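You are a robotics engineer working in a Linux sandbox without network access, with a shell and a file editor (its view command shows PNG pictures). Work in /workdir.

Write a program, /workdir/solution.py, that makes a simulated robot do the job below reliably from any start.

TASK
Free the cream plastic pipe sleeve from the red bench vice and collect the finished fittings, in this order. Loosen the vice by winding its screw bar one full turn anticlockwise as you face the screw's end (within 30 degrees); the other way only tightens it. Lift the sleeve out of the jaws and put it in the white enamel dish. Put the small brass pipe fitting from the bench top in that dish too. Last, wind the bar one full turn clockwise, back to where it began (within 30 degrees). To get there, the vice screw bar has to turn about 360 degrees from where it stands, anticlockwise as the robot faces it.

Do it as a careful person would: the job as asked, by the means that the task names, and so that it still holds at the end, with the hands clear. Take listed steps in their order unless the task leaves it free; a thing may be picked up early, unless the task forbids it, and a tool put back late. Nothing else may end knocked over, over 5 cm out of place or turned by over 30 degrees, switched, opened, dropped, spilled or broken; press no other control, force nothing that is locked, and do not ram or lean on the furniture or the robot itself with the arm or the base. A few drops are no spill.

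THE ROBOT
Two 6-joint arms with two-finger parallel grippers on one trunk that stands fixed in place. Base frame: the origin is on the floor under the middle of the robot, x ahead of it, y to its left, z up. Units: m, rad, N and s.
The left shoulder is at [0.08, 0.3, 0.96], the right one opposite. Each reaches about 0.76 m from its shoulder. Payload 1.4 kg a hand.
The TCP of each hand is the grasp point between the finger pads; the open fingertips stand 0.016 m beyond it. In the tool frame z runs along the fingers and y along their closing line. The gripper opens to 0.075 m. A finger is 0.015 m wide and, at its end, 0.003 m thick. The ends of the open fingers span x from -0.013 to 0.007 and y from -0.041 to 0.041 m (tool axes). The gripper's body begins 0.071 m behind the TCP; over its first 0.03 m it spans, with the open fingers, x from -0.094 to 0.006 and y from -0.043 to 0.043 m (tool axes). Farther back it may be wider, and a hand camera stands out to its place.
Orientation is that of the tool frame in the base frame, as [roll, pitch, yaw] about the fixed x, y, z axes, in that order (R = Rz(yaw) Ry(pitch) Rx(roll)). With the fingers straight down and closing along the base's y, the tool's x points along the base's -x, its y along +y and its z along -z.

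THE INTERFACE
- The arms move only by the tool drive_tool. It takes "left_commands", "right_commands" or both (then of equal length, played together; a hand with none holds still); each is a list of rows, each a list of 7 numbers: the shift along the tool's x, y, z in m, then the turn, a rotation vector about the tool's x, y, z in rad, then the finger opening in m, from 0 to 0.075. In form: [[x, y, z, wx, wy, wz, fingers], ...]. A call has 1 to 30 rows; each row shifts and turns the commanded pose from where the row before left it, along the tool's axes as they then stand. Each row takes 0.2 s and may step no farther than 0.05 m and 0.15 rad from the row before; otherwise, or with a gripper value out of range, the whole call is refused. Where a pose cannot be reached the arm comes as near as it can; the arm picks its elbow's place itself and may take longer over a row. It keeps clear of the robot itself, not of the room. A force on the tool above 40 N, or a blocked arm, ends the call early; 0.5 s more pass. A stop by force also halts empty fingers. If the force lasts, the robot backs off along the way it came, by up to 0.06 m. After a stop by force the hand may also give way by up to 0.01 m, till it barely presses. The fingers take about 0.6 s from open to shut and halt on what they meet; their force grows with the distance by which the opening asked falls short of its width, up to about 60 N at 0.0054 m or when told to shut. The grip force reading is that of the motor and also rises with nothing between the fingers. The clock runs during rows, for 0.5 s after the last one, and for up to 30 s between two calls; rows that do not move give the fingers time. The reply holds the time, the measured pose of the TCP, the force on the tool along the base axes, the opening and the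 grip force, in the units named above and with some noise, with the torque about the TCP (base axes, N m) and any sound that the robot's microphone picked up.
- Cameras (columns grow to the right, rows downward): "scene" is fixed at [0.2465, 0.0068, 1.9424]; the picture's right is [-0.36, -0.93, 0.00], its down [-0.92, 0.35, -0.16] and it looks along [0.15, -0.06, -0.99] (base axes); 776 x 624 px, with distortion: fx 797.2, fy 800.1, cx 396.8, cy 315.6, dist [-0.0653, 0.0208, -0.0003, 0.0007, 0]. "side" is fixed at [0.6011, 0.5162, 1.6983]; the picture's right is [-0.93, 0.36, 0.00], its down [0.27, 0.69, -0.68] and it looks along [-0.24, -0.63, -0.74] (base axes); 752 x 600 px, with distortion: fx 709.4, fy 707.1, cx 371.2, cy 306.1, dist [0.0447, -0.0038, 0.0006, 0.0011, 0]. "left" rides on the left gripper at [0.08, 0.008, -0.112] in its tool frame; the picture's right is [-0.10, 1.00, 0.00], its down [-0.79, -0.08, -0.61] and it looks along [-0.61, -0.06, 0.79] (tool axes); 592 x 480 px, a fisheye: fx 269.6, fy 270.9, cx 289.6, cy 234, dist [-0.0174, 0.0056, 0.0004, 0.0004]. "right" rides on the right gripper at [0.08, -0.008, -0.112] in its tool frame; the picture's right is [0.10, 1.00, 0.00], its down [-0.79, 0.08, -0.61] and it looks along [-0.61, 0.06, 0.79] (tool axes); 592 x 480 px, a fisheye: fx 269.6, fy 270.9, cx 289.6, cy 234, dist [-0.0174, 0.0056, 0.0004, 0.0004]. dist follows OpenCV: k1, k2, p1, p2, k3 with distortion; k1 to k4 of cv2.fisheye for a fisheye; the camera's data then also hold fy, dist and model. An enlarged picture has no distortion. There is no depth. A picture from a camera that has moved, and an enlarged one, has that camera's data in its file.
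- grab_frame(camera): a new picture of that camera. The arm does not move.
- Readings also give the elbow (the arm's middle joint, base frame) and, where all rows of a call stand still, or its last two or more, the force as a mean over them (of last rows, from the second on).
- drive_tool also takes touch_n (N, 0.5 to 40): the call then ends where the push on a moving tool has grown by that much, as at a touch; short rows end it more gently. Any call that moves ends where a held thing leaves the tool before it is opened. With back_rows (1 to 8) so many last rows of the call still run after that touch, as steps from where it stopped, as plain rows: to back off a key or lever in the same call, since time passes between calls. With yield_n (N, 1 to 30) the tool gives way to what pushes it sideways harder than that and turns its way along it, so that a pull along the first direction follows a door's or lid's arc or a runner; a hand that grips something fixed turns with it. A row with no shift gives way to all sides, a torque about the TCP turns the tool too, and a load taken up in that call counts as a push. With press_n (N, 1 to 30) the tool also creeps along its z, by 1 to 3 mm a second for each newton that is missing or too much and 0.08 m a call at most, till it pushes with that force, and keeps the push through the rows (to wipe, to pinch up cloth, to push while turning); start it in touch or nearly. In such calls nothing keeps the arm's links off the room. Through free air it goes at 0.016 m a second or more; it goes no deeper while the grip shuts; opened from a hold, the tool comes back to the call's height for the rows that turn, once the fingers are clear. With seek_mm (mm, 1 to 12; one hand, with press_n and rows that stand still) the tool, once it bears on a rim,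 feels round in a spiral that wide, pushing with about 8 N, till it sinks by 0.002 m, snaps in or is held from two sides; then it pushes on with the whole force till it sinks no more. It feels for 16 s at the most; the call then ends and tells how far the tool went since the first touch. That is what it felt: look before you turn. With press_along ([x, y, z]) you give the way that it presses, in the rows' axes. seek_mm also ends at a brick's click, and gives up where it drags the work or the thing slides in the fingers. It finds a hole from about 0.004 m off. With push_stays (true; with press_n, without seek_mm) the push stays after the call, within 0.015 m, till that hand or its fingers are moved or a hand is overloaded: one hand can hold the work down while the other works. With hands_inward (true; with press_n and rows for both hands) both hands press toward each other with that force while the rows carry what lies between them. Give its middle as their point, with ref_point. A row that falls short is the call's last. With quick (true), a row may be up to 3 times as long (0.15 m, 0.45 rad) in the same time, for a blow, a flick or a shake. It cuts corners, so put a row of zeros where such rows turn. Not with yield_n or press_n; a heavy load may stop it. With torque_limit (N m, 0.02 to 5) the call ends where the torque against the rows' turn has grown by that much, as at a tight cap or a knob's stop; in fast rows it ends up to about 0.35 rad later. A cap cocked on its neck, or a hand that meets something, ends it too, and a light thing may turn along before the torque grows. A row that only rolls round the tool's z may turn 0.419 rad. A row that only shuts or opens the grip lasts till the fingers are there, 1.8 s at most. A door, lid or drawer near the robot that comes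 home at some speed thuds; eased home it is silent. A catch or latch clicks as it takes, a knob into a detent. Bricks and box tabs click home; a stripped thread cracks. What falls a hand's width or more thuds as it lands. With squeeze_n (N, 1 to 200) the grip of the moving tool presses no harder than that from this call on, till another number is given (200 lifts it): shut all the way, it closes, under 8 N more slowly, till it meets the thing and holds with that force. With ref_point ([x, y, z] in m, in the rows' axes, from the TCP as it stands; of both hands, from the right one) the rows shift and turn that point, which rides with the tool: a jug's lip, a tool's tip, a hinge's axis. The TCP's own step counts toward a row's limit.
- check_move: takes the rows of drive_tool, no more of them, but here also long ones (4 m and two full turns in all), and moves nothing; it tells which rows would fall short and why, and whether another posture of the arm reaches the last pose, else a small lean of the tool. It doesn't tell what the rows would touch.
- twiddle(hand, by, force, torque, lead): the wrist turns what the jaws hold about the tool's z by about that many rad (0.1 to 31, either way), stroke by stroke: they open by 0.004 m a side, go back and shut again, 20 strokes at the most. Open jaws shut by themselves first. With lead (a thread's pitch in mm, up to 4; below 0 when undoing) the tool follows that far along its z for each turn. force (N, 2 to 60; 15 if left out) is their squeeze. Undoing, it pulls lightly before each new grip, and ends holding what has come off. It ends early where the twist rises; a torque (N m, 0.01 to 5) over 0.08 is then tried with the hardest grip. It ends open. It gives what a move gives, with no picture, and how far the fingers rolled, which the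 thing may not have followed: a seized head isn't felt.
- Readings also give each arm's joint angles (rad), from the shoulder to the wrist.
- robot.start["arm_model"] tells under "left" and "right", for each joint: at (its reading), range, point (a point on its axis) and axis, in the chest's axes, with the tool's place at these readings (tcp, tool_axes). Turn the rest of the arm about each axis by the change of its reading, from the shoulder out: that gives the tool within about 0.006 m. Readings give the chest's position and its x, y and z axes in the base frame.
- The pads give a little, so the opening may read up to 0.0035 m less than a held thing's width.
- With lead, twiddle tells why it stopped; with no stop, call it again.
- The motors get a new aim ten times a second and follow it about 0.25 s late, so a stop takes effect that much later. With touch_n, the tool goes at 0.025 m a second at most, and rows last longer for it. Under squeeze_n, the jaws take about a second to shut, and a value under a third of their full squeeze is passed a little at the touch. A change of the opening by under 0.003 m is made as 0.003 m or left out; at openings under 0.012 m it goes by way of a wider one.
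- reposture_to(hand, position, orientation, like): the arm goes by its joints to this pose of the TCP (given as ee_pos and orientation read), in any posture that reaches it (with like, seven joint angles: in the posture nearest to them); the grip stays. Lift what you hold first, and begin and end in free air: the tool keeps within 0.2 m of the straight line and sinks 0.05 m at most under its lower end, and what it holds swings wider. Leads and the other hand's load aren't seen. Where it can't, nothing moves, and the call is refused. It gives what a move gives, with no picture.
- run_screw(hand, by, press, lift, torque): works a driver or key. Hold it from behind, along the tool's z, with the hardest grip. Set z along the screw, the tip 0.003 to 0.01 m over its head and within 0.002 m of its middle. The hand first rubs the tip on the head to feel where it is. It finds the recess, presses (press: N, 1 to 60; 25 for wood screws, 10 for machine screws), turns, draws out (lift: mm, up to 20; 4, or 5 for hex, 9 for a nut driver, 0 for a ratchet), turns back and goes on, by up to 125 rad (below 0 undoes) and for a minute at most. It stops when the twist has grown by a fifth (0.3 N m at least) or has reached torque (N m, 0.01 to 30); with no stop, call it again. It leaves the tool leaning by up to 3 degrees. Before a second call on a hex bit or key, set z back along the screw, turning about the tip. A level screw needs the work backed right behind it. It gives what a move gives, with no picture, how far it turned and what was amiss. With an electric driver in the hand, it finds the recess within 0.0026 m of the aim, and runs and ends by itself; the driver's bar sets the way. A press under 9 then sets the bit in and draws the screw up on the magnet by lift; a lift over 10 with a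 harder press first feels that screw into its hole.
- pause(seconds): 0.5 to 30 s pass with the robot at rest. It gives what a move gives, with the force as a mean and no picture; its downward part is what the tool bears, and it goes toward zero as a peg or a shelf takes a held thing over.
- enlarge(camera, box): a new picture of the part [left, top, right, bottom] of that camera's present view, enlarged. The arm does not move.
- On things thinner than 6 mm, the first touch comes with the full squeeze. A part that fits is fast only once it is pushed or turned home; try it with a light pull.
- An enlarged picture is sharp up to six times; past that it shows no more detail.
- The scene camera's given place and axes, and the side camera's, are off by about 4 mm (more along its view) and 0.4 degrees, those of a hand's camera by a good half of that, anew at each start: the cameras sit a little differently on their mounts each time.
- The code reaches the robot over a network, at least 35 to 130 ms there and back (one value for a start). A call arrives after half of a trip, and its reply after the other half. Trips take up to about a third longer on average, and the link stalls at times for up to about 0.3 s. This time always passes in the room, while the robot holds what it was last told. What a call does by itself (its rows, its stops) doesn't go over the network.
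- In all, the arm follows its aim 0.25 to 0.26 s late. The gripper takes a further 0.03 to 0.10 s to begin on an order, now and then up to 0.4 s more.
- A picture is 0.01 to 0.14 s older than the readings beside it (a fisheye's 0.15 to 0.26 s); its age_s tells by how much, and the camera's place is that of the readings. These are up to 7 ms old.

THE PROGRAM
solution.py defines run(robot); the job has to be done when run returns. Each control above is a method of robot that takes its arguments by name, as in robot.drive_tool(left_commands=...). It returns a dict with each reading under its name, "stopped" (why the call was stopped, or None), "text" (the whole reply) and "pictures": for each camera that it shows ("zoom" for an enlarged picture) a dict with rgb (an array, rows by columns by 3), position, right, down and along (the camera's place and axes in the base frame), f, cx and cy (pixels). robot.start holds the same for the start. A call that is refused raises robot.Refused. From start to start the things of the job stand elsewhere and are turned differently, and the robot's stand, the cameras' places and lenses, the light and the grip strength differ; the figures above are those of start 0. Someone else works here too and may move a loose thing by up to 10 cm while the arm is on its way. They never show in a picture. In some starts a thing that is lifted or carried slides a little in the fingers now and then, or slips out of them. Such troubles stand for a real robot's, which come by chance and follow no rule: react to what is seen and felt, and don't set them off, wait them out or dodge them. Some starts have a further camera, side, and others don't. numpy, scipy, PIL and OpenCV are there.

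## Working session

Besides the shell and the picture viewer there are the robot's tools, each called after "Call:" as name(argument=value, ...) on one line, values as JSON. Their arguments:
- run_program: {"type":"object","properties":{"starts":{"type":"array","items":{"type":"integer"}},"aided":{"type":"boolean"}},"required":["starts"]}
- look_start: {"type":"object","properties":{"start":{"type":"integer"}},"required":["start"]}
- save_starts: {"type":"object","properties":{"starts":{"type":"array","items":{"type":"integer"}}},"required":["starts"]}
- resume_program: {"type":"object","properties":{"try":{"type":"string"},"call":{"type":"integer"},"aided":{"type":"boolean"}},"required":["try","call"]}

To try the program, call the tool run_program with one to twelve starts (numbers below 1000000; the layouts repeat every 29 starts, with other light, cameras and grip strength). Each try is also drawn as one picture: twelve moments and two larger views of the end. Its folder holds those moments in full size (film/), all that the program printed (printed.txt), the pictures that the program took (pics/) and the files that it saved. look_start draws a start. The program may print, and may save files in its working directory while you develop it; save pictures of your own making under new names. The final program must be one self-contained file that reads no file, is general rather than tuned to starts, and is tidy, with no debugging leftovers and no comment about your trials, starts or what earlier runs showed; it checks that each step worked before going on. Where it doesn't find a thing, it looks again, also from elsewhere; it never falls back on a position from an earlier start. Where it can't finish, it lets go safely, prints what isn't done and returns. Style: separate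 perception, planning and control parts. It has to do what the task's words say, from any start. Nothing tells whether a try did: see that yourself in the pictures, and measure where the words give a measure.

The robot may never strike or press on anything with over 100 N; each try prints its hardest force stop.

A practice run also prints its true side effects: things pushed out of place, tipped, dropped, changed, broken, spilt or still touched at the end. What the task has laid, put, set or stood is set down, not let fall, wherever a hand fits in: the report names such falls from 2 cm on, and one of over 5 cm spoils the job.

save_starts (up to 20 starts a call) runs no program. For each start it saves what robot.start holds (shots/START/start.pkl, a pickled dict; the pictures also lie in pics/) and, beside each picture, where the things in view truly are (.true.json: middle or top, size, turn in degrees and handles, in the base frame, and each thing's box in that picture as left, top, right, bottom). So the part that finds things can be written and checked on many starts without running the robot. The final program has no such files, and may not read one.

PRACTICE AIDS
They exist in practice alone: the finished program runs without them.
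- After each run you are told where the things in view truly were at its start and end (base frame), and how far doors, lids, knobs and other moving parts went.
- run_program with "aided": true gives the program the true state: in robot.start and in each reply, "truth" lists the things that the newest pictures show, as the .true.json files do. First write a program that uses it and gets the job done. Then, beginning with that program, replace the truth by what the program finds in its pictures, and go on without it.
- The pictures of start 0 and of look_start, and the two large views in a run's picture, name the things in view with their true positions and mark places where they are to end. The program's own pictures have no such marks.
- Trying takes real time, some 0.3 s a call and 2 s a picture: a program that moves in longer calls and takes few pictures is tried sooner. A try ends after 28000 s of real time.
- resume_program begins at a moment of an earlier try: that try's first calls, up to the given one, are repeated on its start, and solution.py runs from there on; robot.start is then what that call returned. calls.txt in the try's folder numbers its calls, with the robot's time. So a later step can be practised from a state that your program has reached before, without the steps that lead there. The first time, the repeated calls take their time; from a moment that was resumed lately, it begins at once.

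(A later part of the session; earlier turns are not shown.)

Call:
run_program(starts=[3067,3068,3069,3070,3071,3072,3073,3074,3075,3076])

```text
start 3067: the program ran to its end; ended at 260 s after 126 calls; force stops 0; side effects: none; picture: runs/059_start3067/film.png
truly, at the start (base frame, m): vice screw bar middle [0.392, -0.221, 0.94], turned to 2160.0 degrees (shut 0.0, open 200.0); pvc sleeve middle [0.484, -0.213, 1.03], turned 5.0 degrees; enamel dish middle [0.673, -0.028, 0.912], turned 87.0 degrees; brass nipple middle [0.53, 0.261, 0.908], turned 165.0 degrees; pipe coupling middle [0.523, 0.467, 0.912], turned 5.0 degrees; vice jaw middle [0.467, -0.214, 0.964], slid to 0.036 (shut 0.0, open 0.08); pipe coupling middle [0.521, 0.525, 0.912], turned 5.0 degrees; light bulb middle [0.627, 0.171, 0.947], turned 5.0 degrees; water pump pliers middle [0.647, 0.353, 0.74], turned 5.0 degrees; pliers drawer middle [0.654, 0.354, 0.746], slid to 0.0 (shut 0.0, open 0.3); pliers middle [0.639, 0.445, 0.74], turned 5.0 degrees; pipe coupling middle [0.521, 0.581, 0.912], turned 5.0 degrees; compressor switch middle [0.62, -0.527, 0.705], turned to -0.0 degrees (shut 0.0, open 44.0); light bulb middle [0.717, 0.178, 0.947], turned 5.0 degrees; blown light bulb middle [0.68, 0.085, 0.947], turned 5.0 degrees; pipe welder switch middle [0.625, 0.582, 0.945], turned to -0.0 degrees (shut 0.0, open 44.0)
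truly, at the end (base frame, m): vice screw bar middle [0.392, -0.221, 0.94], turned to 2163.7 degrees (shut 0.0, open 200.0); pvc sleeve middle [0.677, -0.03, 0.921], turned -12.0 degrees; enamel dish middle [0.67, -0.03, 0.912], turned 89.0 degrees; brass nipple middle [0.644, -0.041, 0.912], turned -87.0 degrees; vice jaw middle [0.467, -0.214, 0.964], slid to 0.0361 (shut 0.0, open 0.08); pipe coupling middle [0.523, 0.467, 0.912], turned 5.0 degrees; pipe coupling middle [0.521, 0.525, 0.912], turned 5.0 degrees; light bulb middle [0.627, 0.171, 0.947], turned 5.0 degrees; pipe coupling middle [0.521, 0.581, 0.912], turned 5.0 degrees
truly, parts that move: vice screw bar turns from 0 (shut) to 200 (open) degrees: 2160 at the start, 2160 to 2516.9 on the way, 2163.7 at the end; vice jaw slides from 0 (shut) to 80 (open) mm: 36 at the start, 36 to 41.9 on the way, 36.1 at the end; pliers drawer slides from 0 (shut) to 300 (open) mm: 0 at the start, 0 to 0 on the way, 0 at the end; compressor switch turns from 0 (shut) to 44 (open) degrees: -0 at the start, -0 to -0 on the way, -0 at the end; pipe welder switch turns from 0 (shut) to 44 (open) degrees: -0 at the start, -0 to -0 on the way, -0 at the end; bench grinder switch turns from -7 (shut) to 7 (open) degrees: -7 at the start, -7 to -7 on the way, -7 at the end; bench grinder wheels turns from 0 (shut) to 180 (open) degrees: 0 at the start, 0 to 0 on the way, 0 at the end; lamp tester button slides from 0 (shut) to 3 (open) mm: -0 at the start, -0 to -0 on the way, -0 at the end

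start 3068: the program ran to its end; ended at 253 s after 126 calls; force stops 0; side effects: none; picture: runs/059_start3068/film.png
truly, at the start (base frame, m): vice screw bar middle [0.369, -0.149, 0.941], turned to 2160.0 degrees (shut 0.0, open 200.0); pvc sleeve middle [0.461, -0.151, 1.031], turned -1.0 degrees; enamel dish middle [0.565, 0.126, 0.913], turned 176.0 degrees; brass nipple middle [0.598, 0.389, 0.909], turned -154.0 degrees; vice jaw middle [0.444, -0.151, 0.965], slid to 0.036 (shut 0.0, open 0.08); pipe coupling middle [0.572, 0.52, 0.913], turned -1.0 degrees; light bulb middle [0.674, 0.277, 0.948], turned -1.0 degrees; compressor switch middle [0.563, -0.478, 0.706], turned to -0.0 degrees (shut 0.0, open 44.0); water pump pliers middle [0.683, 0.394, 0.741], turned -1.0 degrees; pipe coupling middle [0.576, 0.579, 0.913], turned -1.0 degrees; pliers drawer middle [0.691, 0.394, 0.747], slid to 0.0 (shut 0.0, open 0.3); compressor relief valve middle [0.562, -0.538, 0.698], slid to -0.0 (shut 0.0, open 0.003); blown light bulb middle [0.717, 0.186, 0.948], turned -1.0 degrees; light bulb middle [0.764, 0.275, 0.948], turned -1.0 degrees; pipe coupling middle [0.582, 0.634, 0.913], turned -1.0 degrees; pipe welder switch middle [0.686, 0.624, 0.946], turned to -0.0 degrees (shut 0.0, open 44.0)
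truly, at the end (base frame, m): vice screw bar middle [0.369, -0.149, 0.941], turned to 2159.0 degrees (shut 0.0, open 200.0); pvc sleeve middle [0.584, 0.12, 0.917], turned 28.0 degrees; enamel dish middle [0.565, 0.126, 0.913], turned 176.0 degrees; brass nipple middle [0.539, 0.134, 0.912], turned -147.0 degrees; vice jaw middle [0.444, -0.151, 0.965], slid to 0.036 (shut 0.0, open 0.08); pipe coupling middle [0.572, 0.52, 0.913], turned -1.0 degrees
truly, parts that move: vice screw bar turns from 0 (shut) to 200 (open) degrees: 2160 at the start, 2159 to 2512.2 on the way, 2159 at the end; vice jaw slides from 0 (shut) to 80 (open) mm: 36 at the start, 36 to 41.9 on the way, 36 at the end; compressor switch turns from 0 (shut) to 44 (open) degrees: -0 at the start, -0 to -0 on the way, -0 at the end; pliers drawer slides from 0 (shut) to 300 (open) mm: 0 at the start, 0 to 0 on the way, 0 at the end; compressor relief valve slides from 0 (shut) to 3 (open) mm: -0 at the start, -0 to -0 on the way, -0 at the end; pipe welder switch turns from 0 (shut) to 44 (open) degrees: -0 at the start, -0 to -0 on the way, -0 at the end; lamp tester button slides from 0 (shut) to 3 (open) mm: -0 at the start, -0 to -0 on the way, -0 at the end; bench grinder switch turns from -7 (shut) to 7 (open) degrees: -7 at the start, -7 to -7 on the way, -7 at the end

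start 3069: the program ran to its end; ended at 253 s after 124 calls; force stops 0; side effects: none; picture: runs/059_start3069/film.png
truly, at the start (base frame, m): vice screw bar middle [0.357, -0.138, 0.939], turned to 2160.0 degrees (shut 0.0, open 200.0); pvc sleeve middle [0.448, -0.146, 1.029], turned -5.0 degrees; enamel dish middle [0.582, -0.005, 0.911], turned 143.0 degrees; brass nipple middle [0.591, 0.253, 0.906], turned -79.0 degrees; vice jaw middle [0.431, -0.144, 0.963], slid to 0.036 (shut 0.0, open 0.08); compressor switch middle [0.528, -0.479, 0.704], turned to -0.0 degrees (shut 0.0, open 44.0); pipe coupling middle [0.605, 0.517, 0.911], turned -5.0 degrees; compressor relief valve middle [0.523, -0.539, 0.695], slid to -0.0 (shut 0.0, open 0.003); water pump pliers middle [0.707, 0.383, 0.739], turned -5.0 degrees; pipe coupling middle [0.613, 0.575, 0.911], turned -5.0 degrees; pliers drawer middle [0.715, 0.382, 0.745], slid to 0.0 (shut 0.0, open 0.3); light bulb middle [0.735, 0.2, 0.946], turned -5.0 degrees; pipe coupling middle [0.623, 0.629, 0.911], turned -5.0 degrees; blown light bulb middle [0.771, 0.106, 0.946], turned -5.0 degrees; light bulb middle [0.824, 0.192, 0.946], turned -5.0 degrees
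truly, at the end (base frame, m): vice screw bar middle [0.357, -0.138, 0.939], turned to 2160.2 degrees (shut 0.0, open 200.0); pvc sleeve middle [0.589, -0.018, 0.919], turned -35.0 degrees; enamel dish middle [0.581, -0.005, 0.911], turned 143.0 degrees; brass nipple middle [0.575, 0.012, 0.91], turned -137.0 degrees; vice jaw middle [0.431, -0.144, 0.963], slid to 0.036 (shut 0.0, open 0.08); pipe coupling middle [0.605, 0.517, 0.911], turned -5.0 degrees
truly, parts that move: vice screw bar turns from 0 (shut) to 200 (open) degrees: 2160 at the start, 2159.8 to 2508.8 on the way, 2160.2 at the end; vice jaw slides from 0 (shut) to 80 (open) mm: 36 at the start, 36 to 41.8 on the way, 36 at the end; compressor switch turns from 0 (shut) to 44 (open) degrees: -0 at the start, -0 to -0 on the way, -0 at the end; compressor relief valve slides from 0 (shut) to 3 (open) mm: -0 at the start, -0 to -0 on the way, -0 at the end; pliers drawer slides from 0 (shut) to 300 (open) mm: 0 at the start, 0 to 0 on the way, 0 at the end; bench grinder switch turns from -7 (shut) to 7 (open) degrees: -7 at the start, -7 to -7 on the way, -7 at the end; bench grinder wheels turns from 0 (shut) to 180 (open) degrees: 0 at the start, 0 to 0 on the way, 0 at the end; pipe welder switch turns from 0 (shut) to 44 (open) degrees: -0 at the start, -0 to -0 on the way, -0 at the end

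start 3070: the program ran to its end; ended at 292 s after 140 calls; force stops 0; side effects: none; picture: runs/059_start3070/film.png
truly, at the start (base frame, m): vice screw bar middle [0.358, 0.165, 0.944], turned to 2160.0 degrees (shut 0.0, open 200.0); pvc sleeve middle [0.425, 0.229, 1.034], turned 43.0 degrees; enamel dish middle [0.46, 0.468, 0.916], turned -105.0 degrees; brass nipple middle [0.119, 0.611, 0.911], turned -38.0 degrees; blown light bulb middle [0.355, 0.665, 0.951], turned 44.0 degrees; light bulb middle [0.26, 0.699, 0.951], turned 44.0 degrees; vice jaw middle [0.413, 0.217, 0.968], slid to 0.036 (shut 0.0, open 0.08); light bulb middle [0.325, 0.761, 0.951], turned 44.0 degrees; pipe coupling middle [0.031, 0.784, 0.916], turned 44.0 degrees; pliers drawer middle [0.204, 0.778, 0.75], slid to 0.0 (shut 0.0, open 0.3)
truly, at the end (base frame, m): vice screw bar middle [0.358, 0.165, 0.944], turned to 2155.3 degrees (shut 0.0, open 200.0); pvc sleeve middle [0.475, 0.479, 0.919], turned -37.0 degrees; enamel dish middle [0.46, 0.468, 0.916], turned -105.0 degrees; brass nipple middle [0.445, 0.456, 0.915], turned -19.0 degrees; vice jaw middle [0.413, 0.217, 0.968], slid to 0.0359 (shut 0.0, open 0.08)
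truly, parts that move: vice screw bar turns from 0 (shut) to 200 (open) degrees: 2160 at the start, 2155.3 to 2523.8 on the way, 2155.3 at the end; vice jaw slides from 0 (shut) to 80 (open) mm: 36 at the start, 35.9 to 42.1 on the way, 35.9 at the end; pliers drawer slides from 0 (shut) to 300 (open) mm: 0 at the start, 0 to 0 on the way, 0 at the end; compressor switch turns from 0 (shut) to 44 (open) degrees: -0 at the start, -0 to -0 on the way, -0 at the end; bench grinder switch turns from -7 (shut) to 7 (open) degrees: -7 at the start, -7 to -7 on the way, -7 at the end; bench grinder wheels turns from 0 (shut) to 180 (open) degrees: 0 at the start, 0 to 0 on the way, 0 at the end; lamp tester button slides from 0 (shut) to 3 (open) mm: -0 at the start, -0 to -0 on the way, -0 at the end; pipe welder switch turns from 0 (shut) to 44 (open) degrees: -0 at the start, -0 to -0 on the way, -0 at the end
Collecting the brass fitting: it is not seen where it was.

start 3071: the program ran to its end; ended at 246 s after 123 calls; force stops 0; side effects: none; picture: runs/059_start3071/film.png
truly, at the start (base frame, m): vice screw bar middle [0.412, -0.151, 0.939], turned to 2160.0 degrees (shut 0.0, open 200.0); pvc sleeve middle [0.504, -0.145, 1.029], turned 4.0 degrees; enamel dish middle [0.553, 0.109, 0.911], turned -20.0 degrees; brass nipple middle [0.53, 0.464, 0.907], turned -46.0 degrees; vice jaw middle [0.487, -0.146, 0.963], slid to 0.036 (shut 0.0, open 0.08); pipe coupling middle [0.553, 0.534, 0.911], turned 4.0 degrees; light bulb middle [0.676, 0.314, 0.946], turned 4.0 degrees; water pump pliers middle [0.675, 0.418, 0.739], turned 4.0 degrees; pipe coupling middle [0.552, 0.593, 0.911], turned 4.0 degrees; pliers drawer middle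 [0.683, 0.419, 0.745], slid to 0.0 (shut 0.0, open 0.3); blown light bulb middle [0.728, 0.228, 0.946], turned 4.0 degrees; pliers middle [0.669, 0.511, 0.739], turned 4.0 degrees; light bulb middle [0.766, 0.321, 0.946], turned 4.0 degrees; compressor relief valve middle [0.64, -0.521, 0.696], slid to -0.0 (shut 0.0, open 0.003); pipe coupling middle [0.553, 0.648, 0.911], turned 4.0 degrees; pipe welder switch middle [0.657, 0.648, 0.944], turned to -0.0 degrees (shut 0.0, open 44.0)
truly, at the end (base frame, m): vice screw bar middle [0.412, -0.151, 0.939], turned to 2162.3 degrees (shut 0.0, open 200.0); pvc sleeve middle [0.574, 0.115, 0.915], turned 2.0 degrees; enamel dish middle [0.554, 0.11, 0.911], turned -20.0 degrees; brass nipple middle [0.54, 0.109, 0.91], turned -92.0 degrees; vice jaw middle [0.487, -0.146, 0.963], slid to 0.036 (shut 0.0, open 0.08); pipe coupling middle [0.553, 0.534, 0.911], turned 4.0 degrees
truly, parts that move: vice screw bar turns from 0 (shut) to 200 (open) degrees: 2160 at the start, 2160 to 2519.3 on the way, 2162.3 at the end; vice jaw slides from 0 (shut) to 80 (open) mm: 36 at the start, 36 to 42 on the way, 36 at the end; pliers drawer slides from 0 (shut) to 300 (open) mm: 0 at the start, 0 to 0 on the way, 0 at the end; compressor relief valve slides from 0 (shut) to 3 (open) mm: -0 at the start, -0 to -0 on the way, -0 at the end; pipe welder switch turns from 0 (shut) to 44 (open) degrees: -0 at the start, -0 to -0 on the way, -0 at the end; compressor switch turns from 0 (shut) to 44 (open) degrees: -0 at the start, -0 to -0 on the way, -0 at the end; bench grinder switch turns from -7 (shut) to 7 (open) degrees: -7 at the start, -7 to -7 on the way, -7 at the end; lamp tester button slides from 0 (shut) to 3 (open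) mm: -0 at the start, -0 to -0 on the way, -0 at the end

start 3072: the program ran to its end; ended at 260 s after 127 calls; force stops 0; side effects: none; picture: runs/059_start3072/film.png
truly, at the start (base frame, m): vice screw bar middle [0.403, -0.097, 0.94], turned to 2160.0 degrees (shut 0.0, open 200.0); pvc sleeve middle [0.495, -0.094, 1.03], turned 2.0 degrees; enamel dish middle [0.577, 0.074, 0.912], turned -19.0 degrees; brass nipple middle [0.534, 0.335, 0.907], turned -79.0 degrees; vice jaw middle [0.478, -0.095, 0.964], slid to 0.036 (shut 0.0, open 0.08); compressor switch middle [0.613, -0.416, 0.705], turned to -0.0 degrees (shut 0.0, open 44.0); pipe coupling middle [0.572, 0.582, 0.912], turned 2.0 degrees; compressor relief valve middle [0.615, -0.476, 0.696], slid to -0.0 (shut 0.0, open 0.003); light bulb middle [0.733, 0.283, 0.947], turned 2.0 degrees; pliers drawer middle [0.697, 0.462, 0.746], slid to 0.0 (shut 0.0, open 0.3); pipe coupling middle [0.574, 0.64, 0.912], turned 2.0 degrees; blown light bulb middle [0.78, 0.194, 0.947], turned 2.0 degrees; light bulb middle [0.823, 0.285, 0.947], turned 2.0 degrees; pipe coupling middle [0.578, 0.696, 0.912], turned 2.0 degrees
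truly, at the end (base frame, m): vice screw bar middle [0.403, -0.097, 0.94], turned to 2154.5 degrees (shut 0.0, open 200.0); pvc sleeve middle [0.594, 0.065, 0.915], turned -78.0 degrees; enamel dish middle [0.577, 0.074, 0.912], turned -19.0 degrees; brass nipple middle [0.563, 0.091, 0.911], turned -163.0 degrees; vice jaw middle [0.478, -0.095, 0.964], slid to 0.0359 (shut 0.0, open 0.08)
truly, parts that move: vice screw bar turns from 0 (shut) to 200 (open) degrees: 2160 at the start, 2154.5 to 2524.1 on the way, 2154.5 at the end; vice jaw slides from 0 (shut) to 80 (open) mm: 36 at the start, 35.9 to 42.1 on the way, 35.9 at the end; compressor switch turns from 0 (shut) to 44 (open) degrees: -0 at the start, -0 to -0 on the way, -0 at the end; compressor relief valve slides from 0 (shut) to 3 (open) mm: -0 at the start, -0 to -0 on the way, -0 at the end; pliers drawer slides from 0 (shut) to 300 (open) mm: 0 at the start, 0 to 0 on the way, 0 at the end; bench grinder switch turns from -7 (shut) to 7 (open) degrees: -7 at the start, -7 to -7 on the way, -7 at the end; bench grinder wheels turns from 0 (shut) to 180 (open) degrees: 0 at the start, 0 to 0 on the way, 0 at the end; pipe welder switch turns from 0 (shut) to 44 (open) degrees: -0 at the start, -0 to -0 on the way, -0 at the end

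start 3073: the program ran to its end; ended at 246 s after 124 calls; force stops 0; side effects: none; picture: runs/059_start3073/film.png
truly, at the start (base frame, m): vice screw bar middle [0.463, -0.275, 0.952], turned to 2160.0 degrees (shut 0.0, open 200.0); pvc sleeve middle [0.555, -0.281, 1.042], turned -4.0 degrees; enamel dish middle [0.658, -0.044, 0.924], turned -86.0 degrees; brass nipple middle [0.688, 0.167, 0.919], turned -92.0 degrees; vice jaw middle [0.538, -0.28, 0.976], slid to 0.036 (shut 0.0, open 0.08); pipe coupling middle [0.696, 0.385, 0.924], turned -4.0 degrees; pipe coupling middle [0.703, 0.443, 0.924], turned -4.0 degrees; pipe coupling middle [0.712, 0.498, 0.924], turned -4.0 degrees; water pump pliers middle [0.801, 0.253, 0.752], turned -4.0 degrees; pliers middle [0.807, 0.346, 0.751], turned -4.0 degrees; light bulb middle [0.788, 0.145, 0.959], turned -4.0 degrees; pliers drawer middle [0.809, 0.253, 0.758], slid to 0.0 (shut 0.0, open 0.3)
truly, at the end (base frame, m): vice screw bar middle [0.463, -0.275, 0.952], turned to 2158.4 degrees (shut 0.0, open 200.0); pvc sleeve middle [0.682, -0.047, 0.927], turned -17.0 degrees; enamel dish middle [0.659, -0.043, 0.924], turned -87.0 degrees; brass nipple middle [0.631, -0.044, 0.923], turned -117.0 degrees; vice jaw middle [0.538, -0.28, 0.976], slid to 0.036 (shut 0.0, open 0.08)
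truly, parts that move: vice screw bar turns from 0 (shut) to 200 (open) degrees: 2160 at the start, 2158.4 to 2519.6 on the way, 2158.4 at the end; vice jaw slides from 0 (shut) to 80 (open) mm: 36 at the start, 36 to 42 on the way, 36 at the end; pliers drawer slides from 0 (shut) to 300 (open) mm: 0 at the start, 0 to 0 on the way, 0 at the end; compressor switch turns from 0 (shut) to 44 (open) degrees: -0 at the start, -0 to -0 on the way, -0 at the end; bench grinder switch turns from -7 (shut) to 7 (open) degrees: -7 at the start, -7 to -7 on the way, -7 at the end; lamp tester button slides from 0 (shut) to 3 (open) mm: -0 at the start, -0 to -0 on the way, -0 at the end; pipe welder switch turns from 0 (shut) to 44 (open) degrees: -0 at the start, -0 to -0 on the way, -0 at the end

start 3074: the program ran to its end; ended at 287 s after 140 calls; force stops 0; side effects: none; picture: runs/059_start3074/film.png
truly, at the start (base frame, m): vice screw bar middle [0.374, -0.187, 0.938], turned to 2160.0 degrees (shut 0.0, open 200.0); pvc sleeve middle [0.466, -0.196, 1.028], turned -5.0 degrees; enamel dish middle [0.555, -0.023, 0.91], turned -96.0 degrees; brass nipple middle [0.58, 0.129, 0.905], turned -20.0 degrees; vice jaw middle [0.449, -0.194, 0.962], slid to 0.036 (shut 0.0, open 0.08); compressor switch middle [0.545, -0.529, 0.703], turned to -0.0 degrees (shut 0.0, open 44.0); pipe coupling middle [0.624, 0.466, 0.91], turned -5.0 degrees; light bulb middle [0.651, 0.159, 0.945], turned -5.0 degrees; compressor relief valve middle [0.539, -0.589, 0.694], slid to -0.0 (shut 0.0, open 0.003); pipe coupling middle [0.632, 0.524, 0.91], turned -5.0 degrees; water pump pliers middle [0.726, 0.332, 0.738], turned -5.0 degrees; pliers drawer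 middle [0.733, 0.332, 0.744], slid to 0.0 (shut 0.0, open 0.3); pipe coupling middle [0.642, 0.579, 0.91], turned -5.0 degrees; blown light bulb middle [0.688, 0.065, 0.945], turned -5.0 degrees; light bulb middle [0.741, 0.151, 0.945], turned -5.0 degrees; pipe welder switch middle [0.745, 0.562, 0.943], turned to -0.0 degrees (shut 0.0, open 44.0)
truly, at the end (base frame, m): vice screw bar middle [0.374, -0.187, 0.938], turned to 2161.4 degrees (shut 0.0, open 200.0); pvc sleeve middle [0.552, -0.028, 0.918], turned -32.0 degrees; enamel dish middle [0.556, -0.022, 0.91], turned -97.0 degrees; brass nipple middle [0.581, -0.004, 0.91], turned -76.0 degrees; vice jaw middle [0.449, -0.194, 0.962], slid to 0.036 (shut 0.0, open 0.08); pipe coupling middle [0.624, 0.466, 0.91], turned -5.0 degrees; light bulb middle [0.651, 0.159, 0.945], turned -5.0 degrees
truly, parts that move: vice screw bar turns from 0 (shut) to 200 (open) degrees: 2160 at the start, 2160 to 2515.2 on the way, 2161.4 at the end; vice jaw slides from 0 (shut) to 80 (open) mm: 36 at the start, 36 to 41.9 on the way, 36 at the end; compressor switch turns from 0 (shut) to 44 (open) degrees: -0 at the start, -0 to -0 on the way, -0 at the end; compressor relief valve slides from 0 (shut) to 3 (open) mm: -0 at the start, -0 to -0 on the way, -0 at the end; pliers drawer slides from 0 (shut) to 300 (open) mm: 0 at the start, 0 to 0 on the way, 0 at the end; pipe welder switch turns from 0 (shut) to 44 (open) degrees: -0 at the start, -0 to -0 on the way, -0 at the end; bench grinder switch turns from -7 (shut) to 7 (open) degrees: -7 at the start, -7 to -7 on the way, -7 at the end
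Collecting the brass fitting: it is not seen where it was.

start 3075: the program ran to its end; ended at 246 s after 127 calls; force stops 0; side effects: none; picture: runs/059_start3075/film.png
truly, at the start (base frame, m): vice screw bar middle [0.376, -0.161, 0.942], turned to 2160.0 degrees (shut 0.0, open 200.0); pvc sleeve middle [0.468, -0.169, 1.032], turned -5.0 degrees; enamel dish middle [0.548, -0.033, 0.914], turned -120.0 degrees; brass nipple middle [0.553, 0.294, 0.91], turned 35.0 degrees; vice jaw middle [0.451, -0.167, 0.966], slid to 0.036 (shut 0.0, open 0.08); pipe coupling middle [0.625, 0.493, 0.914], turned -5.0 degrees; compressor switch middle [0.547, -0.502, 0.707], turned to -0.0 degrees (shut 0.0, open 44.0); pipe coupling middle [0.634, 0.551, 0.914], turned -5.0 degrees; compressor relief valve middle [0.542, -0.562, 0.699], slid to -0.0 (shut 0.0, open 0.003); water pump pliers middle [0.727, 0.359, 0.742], turned -5.0 degrees; pliers drawer middle [0.735, 0.359, 0.748], slid to 0.0 (shut 0.0, open 0.3); light bulb middle [0.747, 0.177, 0.949], turned -5.0 degrees; pipe coupling middle [0.644, 0.606, 0.914], turned -5.0 degrees; blown light bulb middle [0.783, 0.083, 0.949], turned -5.0 degrees
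truly, at the end (base frame, m): vice screw bar middle [0.376, -0.161, 0.942], turned to 2159.1 degrees (shut 0.0, open 200.0); pvc sleeve middle [0.537, -0.035, 0.923], turned -38.0 degrees; enamel dish middle [0.548, -0.033, 0.914], turned -120.0 degrees; brass nipple middle [0.567, -0.045, 0.913], turned 87.0 degrees; vice jaw middle [0.451, -0.167, 0.966], slid to 0.036 (shut 0.0, open 0.08)
truly, parts that move: vice screw bar turns from 0 (shut) to 200 (open) degrees: 2160 at the start, 2159.1 to 2511.9 on the way, 2159.1 at the end; vice jaw slides from 0 (shut) to 80 (open) mm: 36 at the start, 36 to 41.9 on the way, 36 at the end; compressor switch turns from 0 (shut) to 44 (open) degrees: -0 at the start, -0 to -0 on the way, -0 at the end; compressor relief valve slides from 0 (shut) to 3 (open) mm: -0 at the start, -0 to -0 on the way, -0 at the end; pliers drawer slides from 0 (shut) to 300 (open) mm: 0 at the start, 0 to 0 on the way, 0 at the end; bench grinder switch turns from -7 (shut) to 7 (open) degrees: -7 at the start, -7 to -7 on the way, -7 at the end; lamp tester button slides from 0 (shut) to 3 (open) mm: -0 at the start, -0 to -0 on the way, -0 at the end; bench grinder wheels turns from 0 (shut) to 180 (open) degrees: 0 at the start, 0 to 0 on the way, 0 at the end

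start 3076: the program ran to its end; ended at 275 s after 160 calls; force stops 0; side effects: none; picture: runs/059_start3076/film.png
truly, at the start (base frame, m): vice screw bar middle [0.376, -0.179, 0.95], turned to 2160.0 degrees (shut 0.0, open 200.0); pvc sleeve middle [0.467, -0.186, 1.041], turned -5.0 degrees; enamel dish middle [0.547, 0.08, 0.923], turned -101.0 degrees; brass nipple middle [0.531, 0.25, 0.918], turned 11.0 degrees; vice jaw middle [0.45, -0.184, 0.974], slid to 0.036 (shut 0.0, open 0.08); pipe coupling middle [0.617, 0.478, 0.922], turned -5.0 degrees; compressor switch middle [0.55, -0.518, 0.716], turned to -0.0 degrees (shut 0.0, open 44.0); pipe coupling middle [0.625, 0.536, 0.922], turned -5.0 degrees; light bulb middle [0.703, 0.197, 0.957], turned -5.0 degrees; water pump pliers middle [0.721, 0.345, 0.75], turned -5.0 degrees; pliers drawer middle [0.728, 0.345, 0.757], slid to 0.0 (shut 0.0, open 0.3); compressor relief valve middle [0.545, -0.578, 0.707], slid to -0.0 (shut 0.0, open 0.003); pipe coupling middle [0.634, 0.591, 0.922], turned -5.0 degrees; blown light bulb middle [0.74, 0.103, 0.957], turned -5.0 degrees; light bulb middle [0.792, 0.189, 0.957], turned -5.0 degrees; pipe welder switch middle [0.737, 0.575, 0.955], turned to -0.0 degrees (shut 0.0, open 44.0)
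truly, at the end (base frame, m): vice screw bar middle [0.376, -0.179, 0.95], turned to 2160.2 degrees (shut 0.0, open 200.0); pvc sleeve middle [0.572, 0.085, 0.926], turned 10.0 degrees; enamel dish middle [0.547, 0.08, 0.923], turned -101.0 degrees; brass nipple middle [0.532, 0.059, 0.922], turned 9.0 degrees; vice jaw middle [0.45, -0.184, 0.974], slid to 0.036 (shut 0.0, open 0.08); pipe coupling middle [0.617, 0.478, 0.922], turned -5.0 degrees
truly, parts that move: vice screw bar turns from 0 (shut) to 200 (open) degrees: 2160 at the start, 2160 to 2515.3 on the way, 2160.2 at the end; vice jaw slides from 0 (shut) to 80 (open) mm: 36 at the start, 36 to 41.9 on the way, 36 at the end; compressor switch turns from 0 (shut) to 44 (open) degrees: -0 at the start, -0 to -0 on the way, -0 at the end; pliers drawer slides from 0 (shut) to 300 (open) mm: 0 at the start, 0 to 0 on the way, 0 at the end; compressor relief valve slides from 0 (shut) to 3 (open) mm: -0 at the start, -0 to -0 on the way, -0 at the end; pipe welder switch turns from 0 (shut) to 44 (open) degrees: -0 at the start, -0 to -0 on the way, -0 at the end; bench grinder switch turns from -7 (shut) to 7 (open) degrees: -7 at the start, -7 to -7 on the way, -7 at the end
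Collecting the brass fitting: it is not seen where it was.
```

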